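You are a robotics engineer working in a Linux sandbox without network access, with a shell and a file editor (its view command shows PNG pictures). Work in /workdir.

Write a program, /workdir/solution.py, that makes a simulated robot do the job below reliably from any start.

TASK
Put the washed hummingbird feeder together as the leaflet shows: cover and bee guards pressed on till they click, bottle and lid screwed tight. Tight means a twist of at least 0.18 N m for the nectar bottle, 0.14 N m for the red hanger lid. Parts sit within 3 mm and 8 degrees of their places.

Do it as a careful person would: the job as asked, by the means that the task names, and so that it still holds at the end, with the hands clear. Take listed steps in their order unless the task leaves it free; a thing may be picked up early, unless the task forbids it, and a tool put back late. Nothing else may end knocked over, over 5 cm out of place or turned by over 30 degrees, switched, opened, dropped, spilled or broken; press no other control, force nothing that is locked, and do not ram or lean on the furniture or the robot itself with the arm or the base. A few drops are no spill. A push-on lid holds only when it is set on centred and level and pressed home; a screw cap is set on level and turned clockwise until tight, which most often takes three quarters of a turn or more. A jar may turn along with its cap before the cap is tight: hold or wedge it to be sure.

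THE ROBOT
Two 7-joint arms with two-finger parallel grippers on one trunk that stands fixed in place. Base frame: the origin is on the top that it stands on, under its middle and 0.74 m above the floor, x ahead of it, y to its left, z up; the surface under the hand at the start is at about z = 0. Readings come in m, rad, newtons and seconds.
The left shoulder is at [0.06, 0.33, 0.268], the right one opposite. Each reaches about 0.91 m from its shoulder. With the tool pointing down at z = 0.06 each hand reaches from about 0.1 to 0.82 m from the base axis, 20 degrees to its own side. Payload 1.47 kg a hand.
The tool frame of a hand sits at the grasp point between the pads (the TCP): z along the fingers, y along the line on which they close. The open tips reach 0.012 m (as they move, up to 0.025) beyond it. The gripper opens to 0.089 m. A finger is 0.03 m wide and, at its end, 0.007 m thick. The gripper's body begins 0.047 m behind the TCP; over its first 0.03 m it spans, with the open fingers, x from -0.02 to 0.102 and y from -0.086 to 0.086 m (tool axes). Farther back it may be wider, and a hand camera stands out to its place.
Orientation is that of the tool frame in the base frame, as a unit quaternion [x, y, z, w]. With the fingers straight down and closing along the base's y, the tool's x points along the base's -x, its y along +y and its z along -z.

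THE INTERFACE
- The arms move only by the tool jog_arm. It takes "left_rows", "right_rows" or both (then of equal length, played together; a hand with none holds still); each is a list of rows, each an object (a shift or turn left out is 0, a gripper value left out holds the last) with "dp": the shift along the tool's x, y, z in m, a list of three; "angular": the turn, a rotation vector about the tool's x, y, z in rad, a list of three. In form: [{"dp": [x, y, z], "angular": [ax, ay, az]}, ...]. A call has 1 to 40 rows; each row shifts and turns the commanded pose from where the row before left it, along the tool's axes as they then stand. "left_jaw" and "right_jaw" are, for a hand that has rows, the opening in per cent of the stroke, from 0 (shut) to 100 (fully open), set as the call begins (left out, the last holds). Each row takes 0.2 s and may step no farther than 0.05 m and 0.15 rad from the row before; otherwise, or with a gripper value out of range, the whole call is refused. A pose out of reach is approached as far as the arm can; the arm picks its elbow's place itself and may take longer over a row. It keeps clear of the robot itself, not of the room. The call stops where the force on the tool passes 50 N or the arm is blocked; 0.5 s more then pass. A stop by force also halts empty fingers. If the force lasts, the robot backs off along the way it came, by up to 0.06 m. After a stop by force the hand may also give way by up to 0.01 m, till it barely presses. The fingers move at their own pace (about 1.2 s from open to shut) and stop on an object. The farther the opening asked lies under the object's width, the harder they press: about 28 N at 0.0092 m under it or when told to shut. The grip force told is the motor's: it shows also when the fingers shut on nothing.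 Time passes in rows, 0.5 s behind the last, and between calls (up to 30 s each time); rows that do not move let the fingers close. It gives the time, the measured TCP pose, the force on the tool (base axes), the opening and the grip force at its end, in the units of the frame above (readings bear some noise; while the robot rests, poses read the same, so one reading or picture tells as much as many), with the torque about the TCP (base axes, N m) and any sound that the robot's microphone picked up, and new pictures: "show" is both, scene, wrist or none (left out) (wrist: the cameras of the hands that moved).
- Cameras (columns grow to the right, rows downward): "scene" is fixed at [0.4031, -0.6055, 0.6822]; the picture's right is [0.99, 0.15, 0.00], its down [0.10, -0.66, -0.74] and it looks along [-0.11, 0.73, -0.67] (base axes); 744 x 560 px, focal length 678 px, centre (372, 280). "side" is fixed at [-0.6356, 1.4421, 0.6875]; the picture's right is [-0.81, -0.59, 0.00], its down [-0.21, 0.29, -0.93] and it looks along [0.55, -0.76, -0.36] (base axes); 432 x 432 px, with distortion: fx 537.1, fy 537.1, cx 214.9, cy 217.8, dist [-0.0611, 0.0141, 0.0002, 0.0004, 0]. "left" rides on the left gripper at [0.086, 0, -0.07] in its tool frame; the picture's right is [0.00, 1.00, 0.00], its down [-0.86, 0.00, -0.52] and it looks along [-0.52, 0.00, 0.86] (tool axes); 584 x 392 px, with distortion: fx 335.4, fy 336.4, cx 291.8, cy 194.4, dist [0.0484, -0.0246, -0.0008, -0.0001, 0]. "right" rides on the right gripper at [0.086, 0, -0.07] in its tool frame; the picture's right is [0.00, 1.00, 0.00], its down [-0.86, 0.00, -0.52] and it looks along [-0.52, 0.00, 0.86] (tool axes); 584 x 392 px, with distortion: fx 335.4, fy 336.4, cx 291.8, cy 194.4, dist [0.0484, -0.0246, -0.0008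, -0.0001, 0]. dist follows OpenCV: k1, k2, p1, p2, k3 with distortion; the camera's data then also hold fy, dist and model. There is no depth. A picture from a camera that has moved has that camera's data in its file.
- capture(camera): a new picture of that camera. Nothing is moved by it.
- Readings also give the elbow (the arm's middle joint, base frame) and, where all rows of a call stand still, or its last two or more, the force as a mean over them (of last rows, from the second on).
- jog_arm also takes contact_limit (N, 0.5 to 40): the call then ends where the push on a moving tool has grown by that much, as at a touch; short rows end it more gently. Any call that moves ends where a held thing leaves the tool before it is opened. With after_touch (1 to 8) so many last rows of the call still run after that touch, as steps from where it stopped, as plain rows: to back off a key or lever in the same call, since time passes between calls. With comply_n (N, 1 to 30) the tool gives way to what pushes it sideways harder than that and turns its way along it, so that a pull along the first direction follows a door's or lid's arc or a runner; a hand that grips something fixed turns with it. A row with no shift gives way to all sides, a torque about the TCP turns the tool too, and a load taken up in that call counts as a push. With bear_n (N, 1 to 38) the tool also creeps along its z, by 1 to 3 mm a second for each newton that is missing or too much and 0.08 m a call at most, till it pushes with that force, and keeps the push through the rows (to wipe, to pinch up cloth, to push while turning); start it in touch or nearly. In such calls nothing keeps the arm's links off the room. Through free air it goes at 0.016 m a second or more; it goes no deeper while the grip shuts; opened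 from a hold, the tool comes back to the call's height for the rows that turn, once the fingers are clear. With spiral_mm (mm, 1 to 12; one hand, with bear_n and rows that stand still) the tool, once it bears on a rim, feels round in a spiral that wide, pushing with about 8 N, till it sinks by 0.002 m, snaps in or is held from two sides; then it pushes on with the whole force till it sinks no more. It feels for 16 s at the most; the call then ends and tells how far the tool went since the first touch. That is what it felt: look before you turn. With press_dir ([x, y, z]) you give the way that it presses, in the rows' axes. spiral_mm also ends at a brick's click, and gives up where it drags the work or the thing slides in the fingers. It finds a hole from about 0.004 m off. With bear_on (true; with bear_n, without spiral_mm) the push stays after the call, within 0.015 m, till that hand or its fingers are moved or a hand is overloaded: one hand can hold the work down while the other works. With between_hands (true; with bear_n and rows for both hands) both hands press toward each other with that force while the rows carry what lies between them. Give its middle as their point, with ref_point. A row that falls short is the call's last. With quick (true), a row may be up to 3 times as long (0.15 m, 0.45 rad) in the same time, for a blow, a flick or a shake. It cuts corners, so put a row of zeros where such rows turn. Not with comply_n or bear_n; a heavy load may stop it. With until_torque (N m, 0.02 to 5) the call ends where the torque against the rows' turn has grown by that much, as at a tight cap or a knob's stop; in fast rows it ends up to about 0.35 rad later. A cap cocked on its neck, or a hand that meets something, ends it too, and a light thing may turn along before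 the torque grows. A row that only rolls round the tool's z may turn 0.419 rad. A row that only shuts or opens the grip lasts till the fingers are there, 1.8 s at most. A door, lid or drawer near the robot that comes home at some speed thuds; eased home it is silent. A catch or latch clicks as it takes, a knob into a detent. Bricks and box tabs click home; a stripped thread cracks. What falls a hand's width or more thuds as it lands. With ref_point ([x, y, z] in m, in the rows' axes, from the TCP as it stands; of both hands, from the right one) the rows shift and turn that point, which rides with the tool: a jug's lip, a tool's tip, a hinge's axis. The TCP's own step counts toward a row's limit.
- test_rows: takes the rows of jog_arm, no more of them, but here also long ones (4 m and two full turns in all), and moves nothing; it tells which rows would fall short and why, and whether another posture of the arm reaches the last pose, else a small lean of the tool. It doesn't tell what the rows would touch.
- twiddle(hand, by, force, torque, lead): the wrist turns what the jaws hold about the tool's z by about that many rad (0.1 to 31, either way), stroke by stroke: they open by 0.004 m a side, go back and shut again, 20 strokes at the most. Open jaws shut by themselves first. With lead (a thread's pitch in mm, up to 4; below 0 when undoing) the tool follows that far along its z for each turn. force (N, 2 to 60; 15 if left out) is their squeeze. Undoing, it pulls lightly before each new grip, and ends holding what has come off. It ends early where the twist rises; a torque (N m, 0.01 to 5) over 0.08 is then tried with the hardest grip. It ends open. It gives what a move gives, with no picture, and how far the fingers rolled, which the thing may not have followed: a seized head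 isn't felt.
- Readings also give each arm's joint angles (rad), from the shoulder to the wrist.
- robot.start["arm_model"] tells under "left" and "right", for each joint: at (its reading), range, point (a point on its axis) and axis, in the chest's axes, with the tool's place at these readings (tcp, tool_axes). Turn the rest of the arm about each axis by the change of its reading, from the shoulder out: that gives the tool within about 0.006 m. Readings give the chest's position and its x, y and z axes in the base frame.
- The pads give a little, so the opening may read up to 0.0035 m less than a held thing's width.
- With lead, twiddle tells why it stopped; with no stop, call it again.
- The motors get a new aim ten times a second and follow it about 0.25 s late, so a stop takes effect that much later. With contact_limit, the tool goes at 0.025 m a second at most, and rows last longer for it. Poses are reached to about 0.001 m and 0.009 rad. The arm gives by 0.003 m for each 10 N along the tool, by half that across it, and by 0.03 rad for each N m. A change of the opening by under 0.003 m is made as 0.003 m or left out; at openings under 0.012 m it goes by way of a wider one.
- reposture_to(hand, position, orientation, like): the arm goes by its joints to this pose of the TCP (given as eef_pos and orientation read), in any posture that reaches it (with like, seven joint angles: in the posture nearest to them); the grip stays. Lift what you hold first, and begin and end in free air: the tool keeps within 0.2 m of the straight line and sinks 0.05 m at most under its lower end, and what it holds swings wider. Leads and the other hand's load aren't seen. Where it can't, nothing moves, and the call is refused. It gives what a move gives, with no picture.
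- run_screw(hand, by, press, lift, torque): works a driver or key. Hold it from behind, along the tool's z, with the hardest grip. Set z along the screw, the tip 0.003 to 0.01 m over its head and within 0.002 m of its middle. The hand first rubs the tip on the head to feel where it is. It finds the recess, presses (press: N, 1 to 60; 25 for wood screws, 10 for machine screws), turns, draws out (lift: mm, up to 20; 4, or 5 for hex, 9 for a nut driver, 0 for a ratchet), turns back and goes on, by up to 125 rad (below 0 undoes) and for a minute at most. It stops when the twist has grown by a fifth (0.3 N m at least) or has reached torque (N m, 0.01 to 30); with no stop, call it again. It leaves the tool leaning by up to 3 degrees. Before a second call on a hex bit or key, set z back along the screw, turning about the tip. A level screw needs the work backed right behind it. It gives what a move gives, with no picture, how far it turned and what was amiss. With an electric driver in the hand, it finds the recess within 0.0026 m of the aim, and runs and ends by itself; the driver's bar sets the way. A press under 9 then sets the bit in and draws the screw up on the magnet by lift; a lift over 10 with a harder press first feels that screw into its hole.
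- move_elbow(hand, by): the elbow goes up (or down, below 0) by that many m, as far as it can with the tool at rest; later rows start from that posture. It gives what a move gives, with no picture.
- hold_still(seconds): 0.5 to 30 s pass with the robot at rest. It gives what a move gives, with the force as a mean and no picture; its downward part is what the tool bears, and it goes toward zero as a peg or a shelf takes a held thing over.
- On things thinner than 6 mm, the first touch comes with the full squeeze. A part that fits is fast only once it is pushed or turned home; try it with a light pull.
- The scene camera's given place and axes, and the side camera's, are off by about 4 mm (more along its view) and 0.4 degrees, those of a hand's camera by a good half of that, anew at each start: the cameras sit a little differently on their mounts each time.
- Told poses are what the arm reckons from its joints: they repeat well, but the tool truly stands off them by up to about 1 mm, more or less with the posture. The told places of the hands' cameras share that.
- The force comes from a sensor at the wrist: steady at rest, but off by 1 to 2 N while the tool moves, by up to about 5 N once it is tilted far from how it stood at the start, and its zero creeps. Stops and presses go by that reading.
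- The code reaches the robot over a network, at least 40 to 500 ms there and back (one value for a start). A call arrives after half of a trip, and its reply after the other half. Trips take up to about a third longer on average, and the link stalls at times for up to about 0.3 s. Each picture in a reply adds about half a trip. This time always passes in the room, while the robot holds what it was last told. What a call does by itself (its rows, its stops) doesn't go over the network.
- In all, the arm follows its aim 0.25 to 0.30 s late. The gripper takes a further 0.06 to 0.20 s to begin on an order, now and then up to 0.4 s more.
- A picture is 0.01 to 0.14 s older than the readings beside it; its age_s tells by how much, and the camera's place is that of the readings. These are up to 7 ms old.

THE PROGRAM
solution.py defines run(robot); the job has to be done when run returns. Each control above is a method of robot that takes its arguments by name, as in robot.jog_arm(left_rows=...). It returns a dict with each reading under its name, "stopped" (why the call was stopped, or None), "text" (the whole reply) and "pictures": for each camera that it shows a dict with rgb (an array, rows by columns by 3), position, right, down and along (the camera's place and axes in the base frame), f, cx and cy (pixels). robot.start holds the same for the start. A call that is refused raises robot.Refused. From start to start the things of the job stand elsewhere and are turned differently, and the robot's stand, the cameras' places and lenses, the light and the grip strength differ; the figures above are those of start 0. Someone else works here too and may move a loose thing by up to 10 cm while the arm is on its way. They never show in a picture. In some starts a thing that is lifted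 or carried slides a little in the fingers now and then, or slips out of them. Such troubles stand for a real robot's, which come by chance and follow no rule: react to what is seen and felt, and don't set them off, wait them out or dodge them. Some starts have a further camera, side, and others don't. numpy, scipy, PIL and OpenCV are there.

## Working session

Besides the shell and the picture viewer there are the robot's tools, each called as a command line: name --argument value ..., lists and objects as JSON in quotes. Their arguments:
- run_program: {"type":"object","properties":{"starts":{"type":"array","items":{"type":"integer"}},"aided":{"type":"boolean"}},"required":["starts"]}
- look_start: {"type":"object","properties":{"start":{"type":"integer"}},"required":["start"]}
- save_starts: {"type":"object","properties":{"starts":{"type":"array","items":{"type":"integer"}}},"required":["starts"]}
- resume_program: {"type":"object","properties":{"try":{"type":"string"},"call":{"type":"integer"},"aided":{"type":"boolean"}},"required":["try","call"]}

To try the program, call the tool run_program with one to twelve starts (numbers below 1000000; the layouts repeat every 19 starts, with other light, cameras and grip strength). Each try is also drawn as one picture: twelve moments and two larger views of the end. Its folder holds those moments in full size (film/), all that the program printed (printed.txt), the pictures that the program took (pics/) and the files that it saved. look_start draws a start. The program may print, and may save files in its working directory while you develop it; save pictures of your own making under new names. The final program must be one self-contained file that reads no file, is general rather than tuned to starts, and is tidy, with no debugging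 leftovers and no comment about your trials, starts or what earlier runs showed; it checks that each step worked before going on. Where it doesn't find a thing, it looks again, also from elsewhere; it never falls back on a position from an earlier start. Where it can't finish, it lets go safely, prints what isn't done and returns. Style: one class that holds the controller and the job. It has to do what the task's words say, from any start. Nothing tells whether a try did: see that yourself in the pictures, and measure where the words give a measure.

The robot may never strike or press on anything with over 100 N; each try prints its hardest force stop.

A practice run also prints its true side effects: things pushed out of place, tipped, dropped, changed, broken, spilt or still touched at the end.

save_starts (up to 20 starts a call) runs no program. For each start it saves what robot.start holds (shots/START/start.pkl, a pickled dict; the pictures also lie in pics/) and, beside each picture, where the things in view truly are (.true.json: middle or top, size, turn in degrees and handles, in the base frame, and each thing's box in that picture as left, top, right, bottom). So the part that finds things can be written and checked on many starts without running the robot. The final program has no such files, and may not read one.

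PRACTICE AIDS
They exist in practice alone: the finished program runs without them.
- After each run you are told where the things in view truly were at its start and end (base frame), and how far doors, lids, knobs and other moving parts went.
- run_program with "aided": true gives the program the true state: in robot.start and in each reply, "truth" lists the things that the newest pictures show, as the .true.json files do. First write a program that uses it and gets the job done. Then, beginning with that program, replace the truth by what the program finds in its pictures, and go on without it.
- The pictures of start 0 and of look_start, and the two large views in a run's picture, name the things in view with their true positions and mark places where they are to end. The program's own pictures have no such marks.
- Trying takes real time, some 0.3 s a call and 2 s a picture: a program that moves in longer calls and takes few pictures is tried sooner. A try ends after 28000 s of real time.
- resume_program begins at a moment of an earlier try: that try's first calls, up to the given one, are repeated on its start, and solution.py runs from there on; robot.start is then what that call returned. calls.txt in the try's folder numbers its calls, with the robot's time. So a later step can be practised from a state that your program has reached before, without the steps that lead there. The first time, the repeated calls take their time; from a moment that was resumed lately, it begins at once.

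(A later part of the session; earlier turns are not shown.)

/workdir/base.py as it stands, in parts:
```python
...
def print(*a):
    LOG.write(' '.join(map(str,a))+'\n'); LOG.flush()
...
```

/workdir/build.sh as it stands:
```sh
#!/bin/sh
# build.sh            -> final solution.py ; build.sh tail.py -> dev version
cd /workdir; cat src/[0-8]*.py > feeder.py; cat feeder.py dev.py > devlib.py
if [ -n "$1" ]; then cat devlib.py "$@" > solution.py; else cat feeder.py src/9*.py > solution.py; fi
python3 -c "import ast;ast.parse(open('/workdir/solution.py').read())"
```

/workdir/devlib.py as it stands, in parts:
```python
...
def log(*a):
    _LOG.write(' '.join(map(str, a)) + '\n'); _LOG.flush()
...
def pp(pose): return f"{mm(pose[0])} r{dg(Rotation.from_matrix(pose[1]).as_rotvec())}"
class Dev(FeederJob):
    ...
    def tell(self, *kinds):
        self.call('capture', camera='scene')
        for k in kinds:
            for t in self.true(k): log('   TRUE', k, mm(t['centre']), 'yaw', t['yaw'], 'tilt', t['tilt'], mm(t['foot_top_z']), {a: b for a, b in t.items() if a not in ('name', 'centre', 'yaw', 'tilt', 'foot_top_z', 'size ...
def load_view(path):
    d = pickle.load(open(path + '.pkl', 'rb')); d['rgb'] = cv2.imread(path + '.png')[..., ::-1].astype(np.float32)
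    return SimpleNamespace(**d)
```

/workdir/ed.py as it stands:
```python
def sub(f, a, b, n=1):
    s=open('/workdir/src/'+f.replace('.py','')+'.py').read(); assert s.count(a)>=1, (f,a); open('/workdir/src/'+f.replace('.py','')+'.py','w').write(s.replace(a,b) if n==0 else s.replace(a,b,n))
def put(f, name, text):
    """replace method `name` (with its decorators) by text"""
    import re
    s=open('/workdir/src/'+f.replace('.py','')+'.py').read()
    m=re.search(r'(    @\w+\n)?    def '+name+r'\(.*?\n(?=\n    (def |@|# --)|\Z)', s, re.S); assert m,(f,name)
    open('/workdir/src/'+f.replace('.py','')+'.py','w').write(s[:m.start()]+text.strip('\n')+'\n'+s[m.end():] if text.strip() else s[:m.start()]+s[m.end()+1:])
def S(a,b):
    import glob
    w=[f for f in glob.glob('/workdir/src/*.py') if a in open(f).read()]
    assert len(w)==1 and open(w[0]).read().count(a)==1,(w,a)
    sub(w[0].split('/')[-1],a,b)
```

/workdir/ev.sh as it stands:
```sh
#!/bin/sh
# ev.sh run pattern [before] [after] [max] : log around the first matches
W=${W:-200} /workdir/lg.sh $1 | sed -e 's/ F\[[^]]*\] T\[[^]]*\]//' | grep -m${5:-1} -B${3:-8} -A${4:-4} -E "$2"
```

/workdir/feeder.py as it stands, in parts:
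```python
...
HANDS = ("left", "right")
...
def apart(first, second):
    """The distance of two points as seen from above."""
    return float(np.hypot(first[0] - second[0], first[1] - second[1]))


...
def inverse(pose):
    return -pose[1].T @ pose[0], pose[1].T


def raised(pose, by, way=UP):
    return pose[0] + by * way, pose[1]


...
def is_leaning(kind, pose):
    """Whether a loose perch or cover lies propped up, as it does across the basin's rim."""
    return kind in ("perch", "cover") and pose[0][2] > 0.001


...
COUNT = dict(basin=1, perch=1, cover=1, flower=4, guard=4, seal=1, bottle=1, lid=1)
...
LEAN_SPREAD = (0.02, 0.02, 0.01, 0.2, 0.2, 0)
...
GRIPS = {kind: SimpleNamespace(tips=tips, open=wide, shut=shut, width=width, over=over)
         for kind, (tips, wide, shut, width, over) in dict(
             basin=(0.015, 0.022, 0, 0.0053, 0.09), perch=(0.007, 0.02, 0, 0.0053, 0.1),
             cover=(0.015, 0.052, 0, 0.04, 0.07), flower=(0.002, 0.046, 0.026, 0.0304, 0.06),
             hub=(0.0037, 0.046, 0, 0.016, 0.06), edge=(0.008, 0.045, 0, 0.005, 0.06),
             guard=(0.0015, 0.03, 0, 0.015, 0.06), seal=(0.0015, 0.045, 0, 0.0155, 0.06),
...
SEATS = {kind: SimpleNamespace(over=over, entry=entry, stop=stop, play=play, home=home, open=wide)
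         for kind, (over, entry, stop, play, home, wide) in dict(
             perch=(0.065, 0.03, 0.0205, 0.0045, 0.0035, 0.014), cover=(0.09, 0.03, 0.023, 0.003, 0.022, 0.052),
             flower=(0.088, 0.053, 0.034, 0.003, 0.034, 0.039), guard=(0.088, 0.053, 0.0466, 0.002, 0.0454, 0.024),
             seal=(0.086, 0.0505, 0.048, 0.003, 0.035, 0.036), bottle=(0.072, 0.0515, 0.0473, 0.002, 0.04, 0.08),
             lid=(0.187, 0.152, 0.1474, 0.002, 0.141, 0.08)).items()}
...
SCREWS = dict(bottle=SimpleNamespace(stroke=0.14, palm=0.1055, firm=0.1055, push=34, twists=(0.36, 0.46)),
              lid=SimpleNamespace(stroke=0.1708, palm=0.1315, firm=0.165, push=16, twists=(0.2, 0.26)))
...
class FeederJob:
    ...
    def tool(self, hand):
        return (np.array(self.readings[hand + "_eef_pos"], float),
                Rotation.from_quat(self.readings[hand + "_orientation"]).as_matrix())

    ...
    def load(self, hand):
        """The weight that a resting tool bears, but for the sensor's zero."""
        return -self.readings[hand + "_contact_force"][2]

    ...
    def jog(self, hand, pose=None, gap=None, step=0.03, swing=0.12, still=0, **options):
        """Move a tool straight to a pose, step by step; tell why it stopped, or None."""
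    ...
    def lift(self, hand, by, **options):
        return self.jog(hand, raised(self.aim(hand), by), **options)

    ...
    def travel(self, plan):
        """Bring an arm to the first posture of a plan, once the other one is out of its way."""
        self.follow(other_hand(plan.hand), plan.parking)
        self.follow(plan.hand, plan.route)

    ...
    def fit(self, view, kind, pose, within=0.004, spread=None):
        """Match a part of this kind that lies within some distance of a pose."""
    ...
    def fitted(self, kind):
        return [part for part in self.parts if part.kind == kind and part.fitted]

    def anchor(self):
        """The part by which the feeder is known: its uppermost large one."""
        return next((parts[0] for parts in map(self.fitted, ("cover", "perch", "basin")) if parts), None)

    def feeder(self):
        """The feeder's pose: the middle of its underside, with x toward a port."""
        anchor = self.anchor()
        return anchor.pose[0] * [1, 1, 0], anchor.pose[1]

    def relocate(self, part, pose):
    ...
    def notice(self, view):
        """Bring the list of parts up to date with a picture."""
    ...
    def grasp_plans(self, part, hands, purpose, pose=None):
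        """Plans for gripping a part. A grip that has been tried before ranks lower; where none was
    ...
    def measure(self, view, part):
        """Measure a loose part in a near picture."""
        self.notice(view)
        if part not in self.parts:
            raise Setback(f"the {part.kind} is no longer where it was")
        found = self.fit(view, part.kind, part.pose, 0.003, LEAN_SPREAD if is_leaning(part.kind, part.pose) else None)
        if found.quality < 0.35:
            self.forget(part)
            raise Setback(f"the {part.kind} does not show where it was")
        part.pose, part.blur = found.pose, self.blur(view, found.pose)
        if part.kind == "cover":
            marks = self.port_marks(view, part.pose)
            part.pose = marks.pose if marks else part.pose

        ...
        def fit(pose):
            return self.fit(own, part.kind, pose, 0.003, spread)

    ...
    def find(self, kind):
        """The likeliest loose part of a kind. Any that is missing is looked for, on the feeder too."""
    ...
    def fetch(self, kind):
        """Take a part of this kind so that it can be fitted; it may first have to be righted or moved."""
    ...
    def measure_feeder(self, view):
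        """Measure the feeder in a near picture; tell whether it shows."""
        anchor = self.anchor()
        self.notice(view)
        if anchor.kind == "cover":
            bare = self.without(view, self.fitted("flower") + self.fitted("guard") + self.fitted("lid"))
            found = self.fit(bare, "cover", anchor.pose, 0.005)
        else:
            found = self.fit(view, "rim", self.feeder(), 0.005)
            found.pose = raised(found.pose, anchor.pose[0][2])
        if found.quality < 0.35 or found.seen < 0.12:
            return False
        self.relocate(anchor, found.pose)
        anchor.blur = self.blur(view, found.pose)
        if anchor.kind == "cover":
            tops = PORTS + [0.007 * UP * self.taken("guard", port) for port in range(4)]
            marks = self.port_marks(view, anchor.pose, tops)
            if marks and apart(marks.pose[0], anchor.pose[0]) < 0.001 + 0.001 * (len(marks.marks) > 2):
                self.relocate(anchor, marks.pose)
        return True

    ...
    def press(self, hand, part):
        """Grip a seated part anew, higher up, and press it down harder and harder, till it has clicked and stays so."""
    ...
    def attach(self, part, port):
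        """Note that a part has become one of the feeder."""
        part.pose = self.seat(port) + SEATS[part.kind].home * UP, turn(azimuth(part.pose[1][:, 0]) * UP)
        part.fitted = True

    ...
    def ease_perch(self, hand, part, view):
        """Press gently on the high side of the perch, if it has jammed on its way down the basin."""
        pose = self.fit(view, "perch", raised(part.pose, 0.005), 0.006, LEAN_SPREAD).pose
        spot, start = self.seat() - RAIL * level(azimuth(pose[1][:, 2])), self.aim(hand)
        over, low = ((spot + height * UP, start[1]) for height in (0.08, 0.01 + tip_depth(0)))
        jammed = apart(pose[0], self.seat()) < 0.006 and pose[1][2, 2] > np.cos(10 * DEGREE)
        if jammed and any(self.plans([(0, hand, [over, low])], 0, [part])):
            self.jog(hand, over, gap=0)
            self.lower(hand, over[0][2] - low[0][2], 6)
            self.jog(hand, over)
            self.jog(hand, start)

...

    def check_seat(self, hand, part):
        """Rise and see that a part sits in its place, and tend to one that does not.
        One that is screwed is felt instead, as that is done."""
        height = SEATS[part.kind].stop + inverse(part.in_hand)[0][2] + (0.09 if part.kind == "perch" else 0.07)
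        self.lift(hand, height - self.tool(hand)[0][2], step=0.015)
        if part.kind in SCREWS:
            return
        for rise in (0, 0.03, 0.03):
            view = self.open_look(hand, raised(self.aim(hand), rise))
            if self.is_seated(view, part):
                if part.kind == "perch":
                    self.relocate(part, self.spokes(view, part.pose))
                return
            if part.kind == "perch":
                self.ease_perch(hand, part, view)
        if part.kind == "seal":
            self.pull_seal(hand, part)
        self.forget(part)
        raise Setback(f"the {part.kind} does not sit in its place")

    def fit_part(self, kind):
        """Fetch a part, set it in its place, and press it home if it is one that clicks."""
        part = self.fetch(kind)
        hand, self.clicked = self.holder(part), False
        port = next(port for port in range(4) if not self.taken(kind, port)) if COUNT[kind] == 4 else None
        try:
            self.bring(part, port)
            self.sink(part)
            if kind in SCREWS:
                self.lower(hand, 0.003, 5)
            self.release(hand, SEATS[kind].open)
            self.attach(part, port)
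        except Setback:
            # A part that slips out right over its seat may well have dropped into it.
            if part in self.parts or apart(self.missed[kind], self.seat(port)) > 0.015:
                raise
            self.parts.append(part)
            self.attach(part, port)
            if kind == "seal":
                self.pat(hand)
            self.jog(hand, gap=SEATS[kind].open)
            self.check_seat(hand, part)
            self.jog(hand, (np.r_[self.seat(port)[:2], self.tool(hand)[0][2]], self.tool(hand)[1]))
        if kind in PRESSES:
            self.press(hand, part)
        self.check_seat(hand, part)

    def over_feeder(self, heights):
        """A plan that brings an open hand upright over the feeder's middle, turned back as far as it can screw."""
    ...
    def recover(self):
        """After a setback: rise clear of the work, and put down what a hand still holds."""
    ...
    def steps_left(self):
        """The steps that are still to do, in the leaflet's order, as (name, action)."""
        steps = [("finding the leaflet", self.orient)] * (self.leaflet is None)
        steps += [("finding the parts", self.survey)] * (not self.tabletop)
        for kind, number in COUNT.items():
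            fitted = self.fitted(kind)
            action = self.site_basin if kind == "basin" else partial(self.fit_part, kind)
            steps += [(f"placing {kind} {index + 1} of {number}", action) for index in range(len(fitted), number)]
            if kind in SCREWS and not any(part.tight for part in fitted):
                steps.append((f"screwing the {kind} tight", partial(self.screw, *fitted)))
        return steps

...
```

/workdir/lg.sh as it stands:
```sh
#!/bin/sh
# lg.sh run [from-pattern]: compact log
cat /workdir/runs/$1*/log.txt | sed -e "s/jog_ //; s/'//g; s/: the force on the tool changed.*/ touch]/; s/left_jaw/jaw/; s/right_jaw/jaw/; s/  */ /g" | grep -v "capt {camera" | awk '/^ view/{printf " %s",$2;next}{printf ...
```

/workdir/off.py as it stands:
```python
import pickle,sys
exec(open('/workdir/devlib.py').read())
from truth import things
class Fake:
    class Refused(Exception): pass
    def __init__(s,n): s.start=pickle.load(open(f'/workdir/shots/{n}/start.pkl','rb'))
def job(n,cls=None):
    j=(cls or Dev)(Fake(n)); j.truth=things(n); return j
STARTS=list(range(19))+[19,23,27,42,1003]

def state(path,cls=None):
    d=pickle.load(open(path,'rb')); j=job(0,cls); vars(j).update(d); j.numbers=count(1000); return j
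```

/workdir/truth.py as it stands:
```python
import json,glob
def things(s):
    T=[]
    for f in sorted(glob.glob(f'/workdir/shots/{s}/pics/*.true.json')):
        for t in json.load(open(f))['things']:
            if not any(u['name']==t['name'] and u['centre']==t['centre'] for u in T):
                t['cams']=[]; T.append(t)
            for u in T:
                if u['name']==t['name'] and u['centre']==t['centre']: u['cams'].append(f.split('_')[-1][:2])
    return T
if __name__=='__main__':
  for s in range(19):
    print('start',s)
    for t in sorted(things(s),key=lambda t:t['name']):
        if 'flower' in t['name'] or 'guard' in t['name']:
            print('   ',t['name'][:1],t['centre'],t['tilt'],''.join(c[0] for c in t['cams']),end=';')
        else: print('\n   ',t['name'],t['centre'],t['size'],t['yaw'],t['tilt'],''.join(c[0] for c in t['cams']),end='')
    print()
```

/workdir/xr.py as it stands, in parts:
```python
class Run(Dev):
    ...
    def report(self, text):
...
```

```bash
cd /workdir && cat > t35.py <<'E'
exec(open('off.py').read())
j=job(0)
for run,vs,seat in (('055_start208',(23,24,25),(.3219,.2005)),('057_start0',(13,14,15),(.338,.2226)),('057_start0',(36,),(.338,.2365))):
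    for n in vs:
        v=load_view(f'runs/{run}/v{n:03d}')
        t=[t for t in v.truth if 'perch' in t['name']][0]; b=[t for t in v.truth if t['name']=='nectar basin']
        print(run,n,'true',t['centre'],t['tilt'],b and b[0]['centre'])
        for h in (.0035,.0085,.015,.022):
            pose=(np.r_[seat,h],np.eye(3))
            for w in (.012,.006):
                f=j.fit(v,'perch',pose,w,LEAN_SPREAD); pose=f.pose
                print('   ',h,w,pp(f.pose),'q%.2f s%.2f'%(f.quality,f.seen))
E
python3 t35.py
```

```text
055_start208 23 true [0.32, 0.2, 0.017] 6 [0.32, 0.2, 0.015]
    0.0035 0.012 [321.  200.4  10.9] r[-0.7  5.8 -0. ] q0.60 s0.92
    0.0035 0.006 [321.  200.4  10.9] r[-0.7  5.8 -0. ] q0.60 s0.92
    0.0085 0.012 [321.  200.4  10.9] r[-0.7  5.8 -0. ] q0.60 s0.92
    0.0085 0.006 [321.  200.4  10.9] r[-0.7  5.8 -0. ] q0.60 s0.92
    0.015 0.012 [321.  200.4  10.9] r[-0.7  5.8 -0. ] q0.60 s0.92
    0.015 0.006 [321.  200.4  10.9] r[-0.7  5.8 -0. ] q0.60 s0.92
    0.022 0.012 [321.  200.5  10.9] r[-0.6  5.8  0. ] q0.60 s0.92
    0.022 0.006 [321.  200.4  10.9] r[-0.7  5.8  0. ] q0.60 s0.92
055_start208 24 true [0.32, 0.2, 0.017] 6 [0.32, 0.2, 0.015]
    0.0035 0.012 [320.9 200.5  10.6] r[-0.6  5.7  0. ] q0.67 s0.92
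    0.0035 0.006 [320.9 200.6  10.6] r[-0.6  5.7  0. ] q0.67 s0.92
    0.0085 0.012 [320.9 200.5  10.6] r[-0.6  5.7  0. ] q0.67 s0.92
    0.0085 0.006 [320.9 200.6  10.6] r[-0.6  5.7  0. ] q0.67 s0.92
    0.015 0.012 [320.9 200.6  10.6] r[-0.6  5.7  0. ] q0.67 s0.92
    0.015 0.006 [320.9 200.6  10.6] r[-0.6  5.7 -0. ] q0.67 s0.92
    0.022 0.012 [320.9 200.6  10.6] r[-0.5  5.7  0. ] q0.68 s0.92
    0.022 0.006 [320.9 200.6  10.6] r[-0.6  5.7  0. ] q0.67 s0.92
055_start208 25 true [0.32, 0.2, 0.017] 6 [0.32, 0.2, 0.015]
    0.0035 0.012 [321.1 200.3  10.2] r[-0.5  5.7  0. ] q0.73 s0.92
    0.0035 0.006 [321.1 200.3  10.2] r[-0.5  5.8  0. ] q0.73 s0.92
    0.0085 0.012 [321.1 200.3  10.2] r[-0.5  5.7 -0. ] q0.73 s0.92
    0.0085 0.006 [321.1 200.3  10.2] r[-0.5  5.8 -0. ] q0.73 s0.92
    0.015 0.012 [321.1 200.4  10.2] r[-0.5  5.7 -0. ] q0.73 s0.92
    0.015 0.006 [321.1 200.3  10.2] r[-0.5  5.8 -0. ] q0.73 s0.92
    0.022 0.012 [321.1 200.4  10.2] r[-0.5  5.8  0. ] q0.73 s0.92
    0.022 0.006 [321.1 200.3  10.2] r[-0.5  5.8  0. ] q0.73 s0.92
057_start0 13 true [0.338, 0.224, 0.027] 12 [0.337, 0.223, 0.015]
    0.0035 0.012 [338.3 222.1  15. ] r[ 3.7  4.7 -0. ] q0.29 s0.97
    0.0035 0.006 [338.3 222.2  15.1] r[ 4.   5.3 -0. ] q0.28 s0.98
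    0.0085 0.012 [338.6 222.2  15.8] r[ 3.1  2.8 -0. ] q0.26 s0.97
    0.0085 0.006 [338.3 222.1  14.9] r[ 3.8  5.  -0.1] q0.27 s0.98
    0.015 0.012 [337.8 222.7  20.4] r[-8.9  9.5 -0.1] q0.74 s0.96
    0.015 0.006 [337.8 222.7  20.4] r[-8.9  9.5 -0.1] q0.74 s0.96
    0.022 0.012 [337.8 222.7  20.4] r[-8.8  9.5  0. ] q0.74 s0.96
    0.022 0.006 [337.8 222.7  20.4] r[-8.9  9.5  0. ] q0.74 s0.96
057_start0 14 true [0.338, 0.224, 0.027] 12 [0.337, 0.223, 0.015]
    0.0035 0.012 [339.2 222.3  14.8] r[ 5.4  1.1 -0.1] q0.27 s0.97
    0.0035 0.006 [339.1 222.3  14.8] r[ 5.7  1.5 -0.1] q0.26 s0.97
    0.0085 0.012 [339.2 222.3  15. ] r[ 5.6  1.1 -0.1] q0.27 s0.97
    0.0085 0.006 [339.1 222.3  14.8] r[ 5.7  1.5 -0.2] q0.26 s0.97
    0.015 0.012 [338.1 222.4  20. ] r[-8.7  9.7 -0.1] q0.75 s0.98
    0.015 0.006 [338.1 222.4  20. ] r[-8.7  9.7 -0.1] q0.75 s0.98
    0.022 0.012 [338.1 222.4  20.1] r[-8.7  9.7  0. ] q0.74 s0.98
    0.022 0.006 [338.1 222.4  20. ] r[-8.7  9.7  0. ] q0.75 s0.98
057_start0 15 true [0.337, 0.226, 0.027] 15 [0.337, 0.223, 0.015]
    0.0035 0.012 [339.  222.1  10. ] r[-2.1 -8.4  0.3] q0.32 s0.97
    0.0035 0.006 [339.1 222.1  11. ] r[ -6.2 -11.5   0.6] q0.31 s0.97
    0.0085 0.012 [337.6 223.5  19.8] r[-14.6   1.1   0.5] q0.80 s0.97
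    0.0085 0.006 [337.6 223.5  19.8] r[-14.6   1.1   0.5] q0.80 s0.97
    0.015 0.012 [337.6 223.5  19.8] r[-14.6   1.   -0.2] q0.79 s0.97
    0.015 0.006 [337.6 223.5  19.8] r[-14.6   1.   -0.2] q0.79 s0.97
    0.022 0.012 [337.6 223.5  19.8] r[-14.6   1.   -0.2] q0.79 s0.97
    0.022 0.006 [337.6 223.5  19.8] r[-14.6   1.   -0.2] q0.79 s0.97
057_start0 36 true [0.338, 0.237, 0.01] 0 [0.338, 0.237, 0.015]
    0.0035 0.012 [339.1 236.    3.5] r[ 0.1  0.7 -0. ] q0.66 s0.93
    0.0035 0.006 [339.1 236.    3.5] r[ 0.1  0.7 -0. ] q0.66 s0.93
    0.0085 0.012 [339.1 236.    3.5] r[0.1 0.7 0. ] q0.66 s0.93
    0.0085 0.006 [339.1 236.    3.5] r[0.1 0.7 0. ] q0.66 s0.93
    0.015 0.012 [339.1 236.    3.5] r[0.1 0.7 0. ] q0.66 s0.93
    0.015 0.006 [339.1 236.    3.5] r[0.1 0.7 0. ] q0.66 s0.93
    0.022 0.012 [339.1 236.    3.5] r[ 0.1  0.7 -0. ] q0.66 s0.93
    0.022 0.006 [339.1 236.    3.5] r[ 0.1  0.7 -0. ] q0.66 s0.93
```

```bash
cd /workdir && cp -r src src_057 && cat > p.py <<'E'
from ed import *
S('''        anchor = self.anchor()
        self.notice(view)
        if anchor.kind == "cover":''','''        anchor, before = self.anchor(), self.feeder()
        self.notice(view)
        if anchor.kind == "cover":''')
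S('''            found = self.fit(view, "rim", self.feeder(), 0.005)
''','''            found = max((self.fit(view, "rim", pose, 0.005) for pose in (self.feeder(), before)),
                        key=lambda found: found.quality)
''')
S('''        """Measure a loose part in a near picture."""
        self.notice(view)
''','''        """Measure a loose part in a near picture, and the basin too if the part leans on that."""
        if is_leaning(part.kind, part.pose):
            self.measure_feeder(view)
        else:
            self.notice(view)
''')
S('''        pose = self.fit(view, "perch", raised(part.pose, 0.005), 0.006, LEAN_SPREAD).pose
        spot, start''','''        pose = self.fit(view, "perch", raised(part.pose, 0.012), 0.012, LEAN_SPREAD).pose
        spot, start''')
S('''    def check_seat(self, hand, part):
        """Rise and see that a part sits in its place, and tend to one that does not.
        One that is screwed is felt instead, as that is done."""
        height = SEATS[part.kind].stop + inverse(part.in_hand)[0][2] + (0.09 if part.kind == "perch" else 0.07)
        self.lift(hand, height - self.tool(hand)[0][2], step=0.015)
        if part.kind in SCREWS:
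            return
        for rise in (0, 0.03, 0.03):
''','''    def check_seat(self, hand, part):
        """See that a part sits in its place, and tend to one that does not."""
        for rise in (0, 0.03, 0.03):
''')
S('''    def fit_part(self, kind):
        """Fetch a part, set it in its place, and press it home if it is one that clicks."""
        part = self.fetch(kind)
''','''    def leave(self, hand, part):
        """Rise from a part and check its seat; one that is screwed is felt instead, as that is done."""
        height = SEATS[part.kind].stop + inverse(part.in_hand)[0][2] + (0.09 if part.kind == "perch" else 0.07)
        self.lift(hand, height - self.tool(hand)[0][2], step=0.015)
        if part.kind not in SCREWS:
            self.check_seat(hand, part)

    def fit_perch(self):
        """Fit the perch; one that has fallen over the basin, out of the fingers' reach, is checked where it is."""
        part = self.find("perch")
        if apart(part.pose[0], self.seat()) > 0.015 or any(self.grasp_plans(part, HANDS, "fit")):
            return self.fit_part("perch")
        plan = self.over_feeder((0.15,))
        self.travel(plan)
        self.jog(plan.hand, plan.poses[0])
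        self.attach(part, None)
        self.check_seat(plan.hand, part)

    def fit_part(self, kind):
        """Fetch a part, set it in its place, and press it home if it is one that clicks."""
        part = self.fetch(kind)
''')
S('''            self.check_seat(hand, part)
            self.jog(hand, (np.r_[self.seat(port)''','''            self.leave(hand, part)
            self.jog(hand, (np.r_[self.seat(port)''')
S('''            self.press(hand, part)
        self.check_seat(hand, part)''','''            self.press(hand, part)
        self.leave(hand, part)''')
S('''            action = self.site_basin if kind == "basin" else partial(self.fit_part, kind)
''','''            action = dict(basin=self.site_basin, perch=self.fit_perch).get(kind, partial(self.fit_part, kind))
''')
E
python3 p.py
W=170 ./ev.sh 055_start613 "Setback" 40 6 3 | cut -c1-170 | tail -75
```

```text
331 t636 repo r [ 225.2 -616.1 299.7] yaw-12 z[-0.1 0. ] gap88.8/0.1 q[-1.05 -0.51 0. 2.31 0. 1.34 -0.83] 
332 t637 repo l [450.8 449.4 87.9] yaw-212 z[-0.1 0.1] gap30.4/18.8 q[-0.28 0.04 -0.02 2.45 -0. 0.65 2.3 ] 
333 t638 repo l [459. 419. 90.2] yaw-229 z[0.1 0.2] gap30.4/18.0 q[-0.24 0.03 0.02 2.45 -0. 0.66 2.07] 
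334 t639 repo l [464. 388.3 91.6] yaw-247 z[0.1 0.2] gap30.4/18.8 q[-0.2 0.02 0.06 2.45 -0. 0.66 1.83] 
335 t640 repo l [467.5 357.4 93.4] yaw-264 z[0.2 0. ] gap30.4/18.2 q[-0.17 0.02 0.1 2.45 -0. 0.67 1.61] 
336 t641 repo l [468.5 325.6 94.7] yaw78 z[0.1 0.1] gap30.4/18.3 q[-0.13 0.02 0.14 2.45 -0. 0.67 1.38] 
337 t642 repo l [466.4 294.3 97. ] yaw61 z[0.1 0.1] gap30.4/18.6 q[-0.09 0.01 0.18 2.45 -0. 0.68 1.15] 
338 t643 repo l [462.5 262.8 99.1] yaw43 z[0.2 0.2] gap30.4/18.3 q[-0.05 0. 0.22 2.45 -0. 0.69 0.92] 
339 t644 repo l [455.9 232.2 100.8] yaw26 z[0.2 0.1] gap30.4/18.8 q[-0.01 -0. 0.25 2.45 -0. 0.69 0.69] 
340 t646 repo l [446.8 201.4 101.9] yaw8 z[0.2 0. ] gap30.4/18.2 q[ 0.03 -0. 0.29 2.45 0. 0.7 0.46] 
341 t647 repo l [436.2 172. 104.3] yaw-9 z[ 0.2 -0. ] gap30.4/18.2 q[ 0.07 -0.01 0.32 2.44 0. 0.7 0.24] 
342 t648 repo l [422.9 144. 105.3] yaw-27 z[ 0.1 -0. ] gap30.4/18.3 q[ 0.11 -0.01 0.36 2.44 0.01 0.71 -0. ] 
343 t650 repo l [406.7 116.4 107.5] yaw-45 z[ 0.1 -0. ] gap30.4/18.3 q[ 0.16 -0.02 0.4 2.44 0.01 0.71 -0.23] 
344 t651 repo l [389.2 90.3 109.1] yaw-62 z[ 0.1 -0.1] gap30.4/18.1 q[ 0.2 -0.02 0.43 2.44 0.01 0.72 -0.46] 
345 t652 repo l [370. 66.3 110.8] yaw-80 z[ 0.2 -0.1] gap30.4/18.5 q[ 0.24 -0.03 0.46 2.44 0.02 0.72 -0.7 ] 
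346 t654 repo l [349. 43.6 112.6] yaw-97 z[-0.3 -0.2] gap30.4/18.3 q[ 0.75 -0.03 0.03 2.44 0.01 0.73 -0.92] 
347 t654 repo l [325.4 22.2 114.6] yaw-115 z[0. 0.] gap29.9/17.6 q[ 0.78 -0.03 0.08 2.44 0. 0.74 -1.14] 
348 t656 l [325.7 22.2 114.6] yaw-115 z[0. 0.] gap29.9/18.1  v123
 inhand flower steady -0.54
 hold flower [325.5 21.7 88. ] r[-0.1 -0. 83.3] true-own [0.5 0.3 3. ] yaw 101.0 tilt 0
## Setback in placing flower 4 of 4: the flower has slid in the fingers
349 t657 repo l [327.1 -3.9 109.4] yaw-112 z[0. 0.] gap29.9/18.3 q[ 0.8 0.04 0.1 2.37 -0.01 0.74 -1.06] 
350 t658 repo l [326.7 -29.1 103.8] yaw-110 z[-0.1 -0.1] gap29.9/18.7 q[ 0.82 0.11 0.11 2.3 -0.02 0.73 -0.97] 
351 t659 repo l [324.1 -54.4 95.4] yaw-107 z[-0.2 -0.1] gap29.9/18.1 q[ 0.84 0.18 0.13 2.23 -0.03 0.73 -0.88] 
352 t660 repo l [320.2 -79.7 86.5] yaw-104 z[ 0.2 -0. ] gap29.9/18.2 q[ 0.88 0.26 0.13 2.17 -0.05 0.72 -0.77] 
353 t661 l [320.5 -79.4 86.5] yaw-104 z[ 0.1 -0.1] gap29.9/18.7  v124
 inhand flower steady -0.76
--
423 t775 repo l [453.2 161.1 98. ] yaw-238 z[-0.2 -0. ] gap14.7/28.4 q[ 0.35 0.07 0.05 2.37 -0. 0.7 2.53] 
424 t776 repo l [432.7 141.1 102.3] yaw-252 z[-0.1 -0.1] gap14.7/27.2 q[0.38 0.03 0.09 2.41 0. 0.7 2.35] 
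425 t777 repo l [410.4 122.6 106.7] yaw-267 z[-0.3 -0.3] gap14.7/28.2 q[ 0.41 -0.01 0.13 2.44 0.01 0.72 2.15] 
426 t778 repo l [387.7 107. 110.5] yaw79 z[-0.4 -0.3] gap14.7/28.1 q[ 0.44 -0.06 0.16 2.47 0.02 0.73 1.96] 
427 t779 repo l [363.7 93.3 114.6] yaw65 z[-0.3 0.3] gap14.7/27.6 q[ 0.64 -0.1 0.02 2.5 0. 0.74 1.8 ] 
428 t780 l [364.1 93.2 114.7] yaw65 z[-0.3 0.3] gap14.7/27.8  v141
 inhand guard steady 0.09
 hold guard [364.1 93.7 88.4] r[ 0.2 0.3 -84.9] true-own [-0.1 0.3 -0.4] yaw 2.0 tilt 0
 feeder cover [347.8 57.7 22. ] r[ 0. 0. -24.9] true-own [-0.8 -0.7 0. ] yaw -70.0 tilt 0
429 t782 l [364.9 94.2 87.3] yaw65 z[-0.3 0.2] gap14.7/28.2 
430 t784 {contact_limit: 2.5} l [364.9 94.2 77. ] yaw65 z[-0.3 0.3] gap14.7/27.8 ["stopped in row 7 (left hand) touch]
431 t786 {contact_limit: 2.5} l [365.3 93.9 73. ] yaw65 z[-0.3 0.2] gap14.7/28.1 ["stopped in row 4 (left hand) touch]
432 t787 {jaw: 27.0} l [365.2 93.9 72.9] yaw65 z[-0.3 0.2] gap23.9/0.2 
 attach guard [365. 94.9 45.4] r[ 0. 0. -84.9] true-own [-0. -0.9 1.6] yaw 2.0 tilt 0
433 t787 {jaw: 27.0} l [365.3 93.9 73. ] yaw65 z[-0.3 0.2] gap23.9/0.0 
434 t788 l [364.7 94.4 89.4] yaw65 z[-0.2 -0.3] gap23.9/0.0 
435 t790 l [365.7 94.3 81. ] yaw65 z[ 0.3 -0.1] gap23.9/0.0 
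436 t791 l [364.6 93.7 75.8] yaw65 z[ 0.3 -0.1] gap23.9/0.1 
437 t792 {jaw: 0.0} l [364.6 93.7 75.7] yaw65 z[0. 0.4] gap14.7/27.9 
438 t794 {bear_n: 18} l [367.2 91.9 74.3] yaw65 z[0.3 0. ] gap14.7/28.1 [heard: snap]
439 t796 {jaw: 27.0} l [367. 92.1 74.4] yaw65 z[0.3 0. ] gap23.7/0.1 
440 t797 l [365.1 93.3 133.5] yaw65 z[ 0.3 -0.1] gap23.7/0.1 
441 t799 {jaw: 100.0} l [365.3 93.3 133.3] yaw65 z[0.3 0. ] gap88.8/0.0 
442 t800 l [365.3 93.3 133.3] yaw65 z[0.3 0. ] gap88.8/0.1  v142
 feeder cover [349.7 56.5 22. ] r[ 0. 0. -25.5] true-own [-0.7 -0.5 -0. ] yaw -71.0 tilt 0
443 t803 repo r [ 385.8 -458.8 188.3] yaw-13 z[0. 0.2] gap88.8/0.0 q[-0.38 -0.36 0. 2.52 0. 0.98 -0.15] 
444 t805 repo r [ 376.4 -233.7 86.2] yaw-15 z[-0. -0.1] gap88.8/0.1 q[ 0.29 -0.2 0. 2.72 0. 0.62 0.56] 
445 t806 r [ 376.7 -234.1 86.6] yaw-15 z[0. 0.1] gap88.8/0.0  v143
 NEW true seal v143 right [ 234. -194. 5.] q0.77 s1.00 c13 blur3
 measure guard [ 376. -235.7 0. ] r[0. 0. 0.] true-own [1. 0.7 0. ] yaw -51.0 tilt 0
446 t809 {jaw: 33.75} r [ 376. -235.3 86.4] yaw-15 z[0. 0.1] gap29.7/0.0 
447 t810 r [ 375.2 -235.6 52.9] yaw-15 z[0. 0.1] gap29.7/0.0  v144
448 t812 r [ 375.7 -235.7 48.7] yaw-15 z[0. 0.1] gap29.7/0.2 
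449 t813 r [ 377. -234.9 47.8] yaw-15 z[0. 0.1] gap29.7/0.0 
450 t814 r [ 377. -235.8 45.3] yaw-15 z[-0.1 0.1] gap29.7/0.1 
451 t816 {contact_limit: 6} r [ 376.2 -236.2 26.9] yaw-15 z[ 0.1 -0.4] gap29.7/0.0 
452 t817 {jaw: 0.0} r [ 376.2 -236.2 26.9] yaw-15 z[ 0.1 -0.4] gap14.7/27.9 
453 t819 r [ 376.2 -236.2 26.9] yaw-15 z[ 0.1 -0.4] gap14.7/28.0  v145
454 t820 r [ 376.6 -235. 46.3] yaw-15 z[0. 0.2] gap14.5/9.8 
 FORGET guard [ 376.5 -235.5 0. ] r[0. 0. 0.]
## Setback in placing guard 3 of 4: the guard slipped out of the right hand
455 t821 {jaw: 13.5} r [ 376.6 -235.1 49.6] yaw-15 z[0.1 0.1] gap12.0/0.1 
456 t823 r [ 376.3 -235.1 109.3] yaw-15 z[0.1 0.2] gap12.0/0.1  v146
 NEW true guard v146 None [ 356.7 -234.1 5. ] q1.00 s1.00 c40 blur17
458 t826 repo r [ 327.6 -243.8 345.9] yaw18 z[27.3 8.9] gap12.0/0.0 q[ 0.31 -1.16 0. 2.7 0. 1.08 -0. ] 
459 t828 {jaw: 100.0} r [ 327.4 -243. 346. ] yaw18 z[27.3 8.9] gap88.8/0.0 
460 t829 r [ 327.4 -243. 346. ] yaw18 z[27.3 8.9] gap88.8/0.1  v147
```

```bash
cd /workdir && W=170 ./ev.sh 055_start613 "does not sit" 30 3 1 | cut -c1-170; grep -n "^589\|^70 " runs/055_start613/calls.txt | cut -c1-150 | head
```

```text
572 t994 repo l [331.7 -42.2 110.9] yaw13 z[0.3 0.2] gap15.6/27.5 q[ 1.01 0.13 -0.07 2.24 0.01 0.76 1.16] 
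573 t995 repo l [341.4 -10.6 112.8] yaw15 z[0.2 0.1] gap15.6/27.9 q[ 0.98 0.08 -0.1 2.31 0. 0.75 1.14] 
574 t996 repo l [348. 22.8 113. ] yaw18 z[0. 0.] gap15.6/27.6 q[ 0.94 0.01 -0.12 2.39 0. 0.74 1.12] 
575 t997 repo l [351.5 54.4 113.2] yaw20 z[ 0.1 -0.1] gap15.6/27.9 q[ 0.91 -0.05 -0.15 2.46 -0.01 0.73 1.12] 
576 t998 l [351.4 54. 113.1] yaw20 z[0.1 0. ] gap15.6/28.1  v167
 inhand seal steady 0.07
 hold seal [351.2 53.9 85.9] r[ 0. -0.1 20.3] true-own [-1.2 0.1 0.1] yaw 31.0 tilt 0
 feeder cover [351.5 53.7 22. ] r[ 0. 0. -24.8] true-own [-0.5 0.3 -0. ] yaw -70.0 tilt 0
 FORGET seal [ 236.2 -192.7 0. ] r[0. 0. 0.]
 attach seal [351.5 53.7 35. ] r[0. 0. 0.] true-own [-1.5 0.3 51. ] yaw 31.0 tilt 0
577 t1000 {jaw: 0.0} l [351.6 53.3 86. ] yaw20 z[0.1 0. ] gap0.0/22.7 
578 t1001 l [351.3 53.7 99.6] yaw20 z[ 0.2 -0.1] gap0.0/22.7 
579 t1005 {contact_limit: 5} l [351.6 53.6 78.2] yaw20 z[0.1 0. ] gap0.0/22.1 ["stopped in row 16 (left hand) touch]
580 t1006 l [351. 54.4 96. ] yaw20 z[0.1 0. ] gap0.0/22.5 
581 t1008 l [351.8 53.3 100.1] yaw-37 z[ 0.1 -0. ] gap0.0/23.2 
582 t1012 {contact_limit: 5} l [352.4 53. 78.5] yaw-37 z[ 0.1 -0. ] gap0.0/22.5 ["stopped in row 15 (left hand) touch]
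583 t1013 l [351.2 53.6 96.6] yaw-37 z[ 0.1 -0. ] gap0.0/22.9 
584 t1014 {jaw: 40.49} l [351.3 53.6 97.6] yaw-37 z[ 0.2 -0.2] gap36.1/0.1 
585 t1015 l [351.7 53.3 144.7] yaw-37 z[ 0.1 -0. ] gap36.1/0.0 
586 t1017 {jaw: 100.0} l [352. 52.9 144.9] yaw-37 z[ 0.2 -0.2] gap88.3/0.1 
587 t1018 l [352. 52.8 144.9] yaw-37 z[-0. 0.4] gap88.3/0.1  v168
 feeder cover [351.6 52.6 22. ] r[ 0. 0. -24.7] true-own [-0.6 1.4 -0. ] yaw -70.0 tilt 0
 NOT SEATED seal
588 t1020 l [351.8 53.3 174.7] yaw-37 z[-0. 0.4] gap88.3/0.0  v169
 feeder cover [351.8 52.6 22. ] r[ 0. 0. -24.7] true-own [-0.8 1.4 -0. ] yaw -70.0 tilt 0
 NOT SEATED seal
589 t1022 l [352.4 53.5 204.8] yaw-37 z[-0. 0.4] gap88.3/0.1  v170
 feeder cover [351.8 52.3 22. ] r[ 0. 0. -24.8] true-own [-0.8 1.7 -0. ] yaw -70.0 tilt 0
 NOT SEATED seal
 FORGET seal [351.8 52.3 35. ] r[0. 0. 0.]
## Setback in placing seal 1 of 1: the seal does not sit in its place v171
591 t1025 repo l [327.2 90.9 355.7] yaw-42 z[ 21.4 -19.2] gap88.3/0.0 q[ 0.72 -0.83 0.01 2.55 0.01 0.9 -0.01] 
592 t1026 l [327.4 90.6 355.8] yaw-42 z[ 21.4 -19.1] gap88.3/0.1  v172 v173
594 t1029 repo l [178.3 54.3 345.6] yaw-43 z[ 17.3 -15.9] gap88.3/0.0 q[ 1.28 -0.94 0.03 2.56 -0.21 1.17 0.59] 
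70:70 148.5 s reposture_to
589:589 1018.3 s jog_arm
```

```bash
cd /workdir && sed -n 66,73p runs/055_start208/calls.txt | cut -c1-100; cat > xs.py <<'E'
import json
class Inj(Run):
    TRIES = 6
    stop_after = None
    def steps_left(self):
        s = super().steps_left()
        if self.stop_after and len(self.fitted(self.stop_after)) == COUNT[self.stop_after]: return []
        return s
    def pull_seal(self, hand, part):
        log('## PULL'); self.tell('seal')
        try: super().pull_seal(hand, part)
        finally: self.tell('seal')
    def ease_perch(self, *a):
        log('## EASE'); super().ease_perch(*a); self.tell('perch', 'basin')
def run(robot):
    t0 = time.process_time()
    state, kind = ('055_start208/state070', 'perch') if robot.start['time'] < 300 else ('055_start613/state589', 'seal')
    d = pickle.load(open('/workdir/runs/' + state + '.pkl', 'rb'))
    j = Inj.__new__(Inj)
    vars(j).update(d); j.robot = robot; j.numbers = count(1000); j.readings.update(robot.start); j.aims = {}
    j.stop_after = kind
    part = SimpleNamespace(number=999, kind=kind, pose=(j.seat(), np.eye(3)), fitted=False, blur=.003, trust=1.0, awkward=0, tight=False, grip=GRIPS[kind], in_hand=None, gripped=None, load=0.0)
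    j.parts.append(part); j.attach(part, None)
    hand = min(HANDS, key=lambda h: apart(j.tool(h)[0], j.seat()))
    try:
        try: j.check_seat(hand, part)
        except Setback as e: j.report(str(e)); j.recover()
        j.run(); j.tell(kind)
    except SystemExit: print('DEV TIME LIMIT')
    except Exception: log(traceback.format_exc()); raise
    finally: log('cpu', time.process_time() - t0)
E
./build.sh xr.py xs.py
```

```text
66 130.6 s jog_arm
67 132.5 s jog_arm
68 134.0 s jog_arm
69 136.3 s jog_arm
70 139.1 s jog_arm
71 142.3 s jog_arm
72 142.4 s capture
73 147.4 s reposture_to
```

resume_program --try "055_start208" --call 68 --aided true

```text
start 208: the program ran to its end; ended at 280 s after 78 calls; force stops 0; side effects: none; picture: runs/058_start208/film.png
truly, at the start (base frame, m): nectar basin middle [0.287, 0.285, 0.015], turned -115.0 degrees; green perch ring middle [0.509, 0.361, 0.006], turned -124.0 degrees; white feeder flower middle [0.337, -0.013, 0.006], turned 19.0 degrees; white feeder flower middle [0.252, 0.042, 0.006], turned 19.0 degrees; white feeder flower middle [0.541, 0.088, 0.006], turned 141.0 degrees; white feeder flower middle [0.512, -0.073, 0.006], turned -86.0 degrees; black seal ring middle [0.336, -0.137, 0.003], turned 178.0 degrees; red basin cover middle [0.235, -0.162, 0.016], turned -1.0 degrees; yellow bee guard middle [0.455, 0.206, 0.007], turned 49.0 degrees; yellow bee guard middle [0.367, -0.322, 0.007], turned -80.0 degrees; yellow bee guard middle [0.465, -0.082, 0.007], turned 9.0 degrees; yellow bee guard middle [0.084, -0.245, 0.007], turned -125.0 degrees; nectar bottle middle [0.45, -0.206, 0.028], turned 10.0 degrees; red hanger lid middle [0.468, -0.346, 0.018], turned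 -109.0 degrees; leaflet middle [0.719, 0.0, 0.133], turned -90.0 degrees
truly, at the end (base frame, m): nectar basin middle [0.32, 0.2, 0.015], turned -115.0 degrees; green perch ring middle [0.32, 0.2, 0.017], turned -121.0 degrees; white feeder flower middle [0.337, -0.013, 0.006], turned 19.0 degrees; white feeder flower middle [0.252, 0.042, 0.006], turned 19.0 degrees; white feeder flower middle [0.541, 0.088, 0.006], turned 141.0 degrees; white feeder flower middle [0.512, -0.073, 0.006], turned -86.0 degrees; black seal ring middle [0.336, -0.137, 0.003], turned 178.0 degrees; red basin cover middle [0.235, -0.162, 0.016], turned -1.0 degrees; yellow bee guard middle [0.455, 0.206, 0.007], turned 49.0 degrees; yellow bee guard middle [0.367, -0.322, 0.007], turned -80.0 degrees; yellow bee guard middle [0.465, -0.082, 0.007], turned 9.0 degrees; yellow bee guard middle [0.084, -0.245, 0.007], turned -125.0 degrees; nectar bottle middle [0.45, -0.206, 0.028], turned 10.0 degrees; red hanger lid middle [0.468, -0.346, 0.018], turned -109.0 degrees
the perch does not sit in its place
Setback in placing perch 1 of 1: the perch does not sit in its place
Setback in placing perch 1 of 1: the perch does not sit in its place
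Setback in placing perch 1 of 1: the perch does not sit in its place
Setback in placing perch 1 of 1: the perch does not sit in its place
Setback in placing perch 1 of 1: the perch does not sit in its place
Setback in placing perch 1 of 1: the perch does not sit in its place
Not done: placing perch 1 of 1, placing cover 1 of 1, placing flower 1 of 4, placing flower 2 of 4, placing flower 3 of 4, placing flower 4 of 4, placing guard 1 of 4, placing guard 2 of 4, placing guard 3 of 4, placing guard 4 of 4, placing seal 1 of 1, placing bottle 1 of 1, screwing the bottle tight, placing lid 1 of 1, screwing the lid tight
```

resume_program --try "055_start613" --call 589 --aided true

```text
start 613: the program ran to its end; ended at 1160 s after 96 calls; force stops 0; side effects: none; picture: runs/059_start613/film.png
truly, at the start (base frame, m): nectar basin middle [0.344, 0.062, 0.015], turned 15.0 degrees; green perch ring middle [0.291, 0.26, 0.006], turned -78.0 degrees; white feeder flower middle [0.435, 0.485, 0.006], turned 21.0 degrees; white feeder flower middle [0.476, -0.05, 0.006], turned 33.0 degrees; white feeder flower middle [0.565, 0.153, 0.006], turned 150.0 degrees; white feeder flower middle [0.562, -0.126, 0.006], turned 32.0 degrees; black seal ring middle [0.235, -0.192, 0.003], turned 6.0 degrees; red basin cover middle [0.376, -0.101, 0.016], turned -89.0 degrees; yellow bee guard middle [0.377, -0.235, 0.007], turned -51.0 degrees; yellow bee guard middle [0.492, 0.207, 0.007], turned 87.0 degrees; yellow bee guard middle [0.273, -0.332, 0.007], turned -17.0 degrees; yellow bee guard middle [0.465, -0.001, 0.007], turned -160.0 degrees; nectar bottle middle [0.064, -0.145, 0.028], turned 75.0 degrees; red hanger lid middle [0.443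, -0.229, 0.018], turned -32.0 degrees; leaflet middle [0.712, 0.108, 0.133], turned -92.0 degrees
truly, at the end (base frame, m): nectar basin middle [0.352, 0.054, 0.015], turned 14.0 degrees; green perch ring middle [0.352, 0.055, 0.01], turned -76.0 degrees; white feeder flower middle [0.334, 0.016, 0.04], turned 101.0 degrees; white feeder flower middle [0.389, 0.036, 0.04], turned 83.0 degrees; white feeder flower middle [0.37, 0.091, 0.04], turned 64.0 degrees; white feeder flower middle [0.315, 0.071, 0.04], turned 117.0 degrees; black seal ring middle [0.352, 0.053, 0.037], turned -117.0 degrees; red basin cover middle [0.352, 0.054, 0.038], turned -71.0 degrees; yellow bee guard middle [0.315, 0.071, 0.053], turned -58.0 degrees; yellow bee guard middle [0.37, 0.091, 0.053], turned 2.0 degrees; yellow bee guard middle [0.334, 0.017, 0.053], turned -58.0 degrees; yellow bee guard middle [0.389, 0.036, 0.053], turned 115.0 degrees; nectar bottle middle [0.064, -0.145, 0.028], turned 75.0 degrees; red hanger lid middle [0.443, -0.229, 0.018], turned -32.0 degrees
the seal stood on its edge in the socket
Setback in placing seal 1 of 1: the seal is no longer where it was
The feeder is put together.
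```

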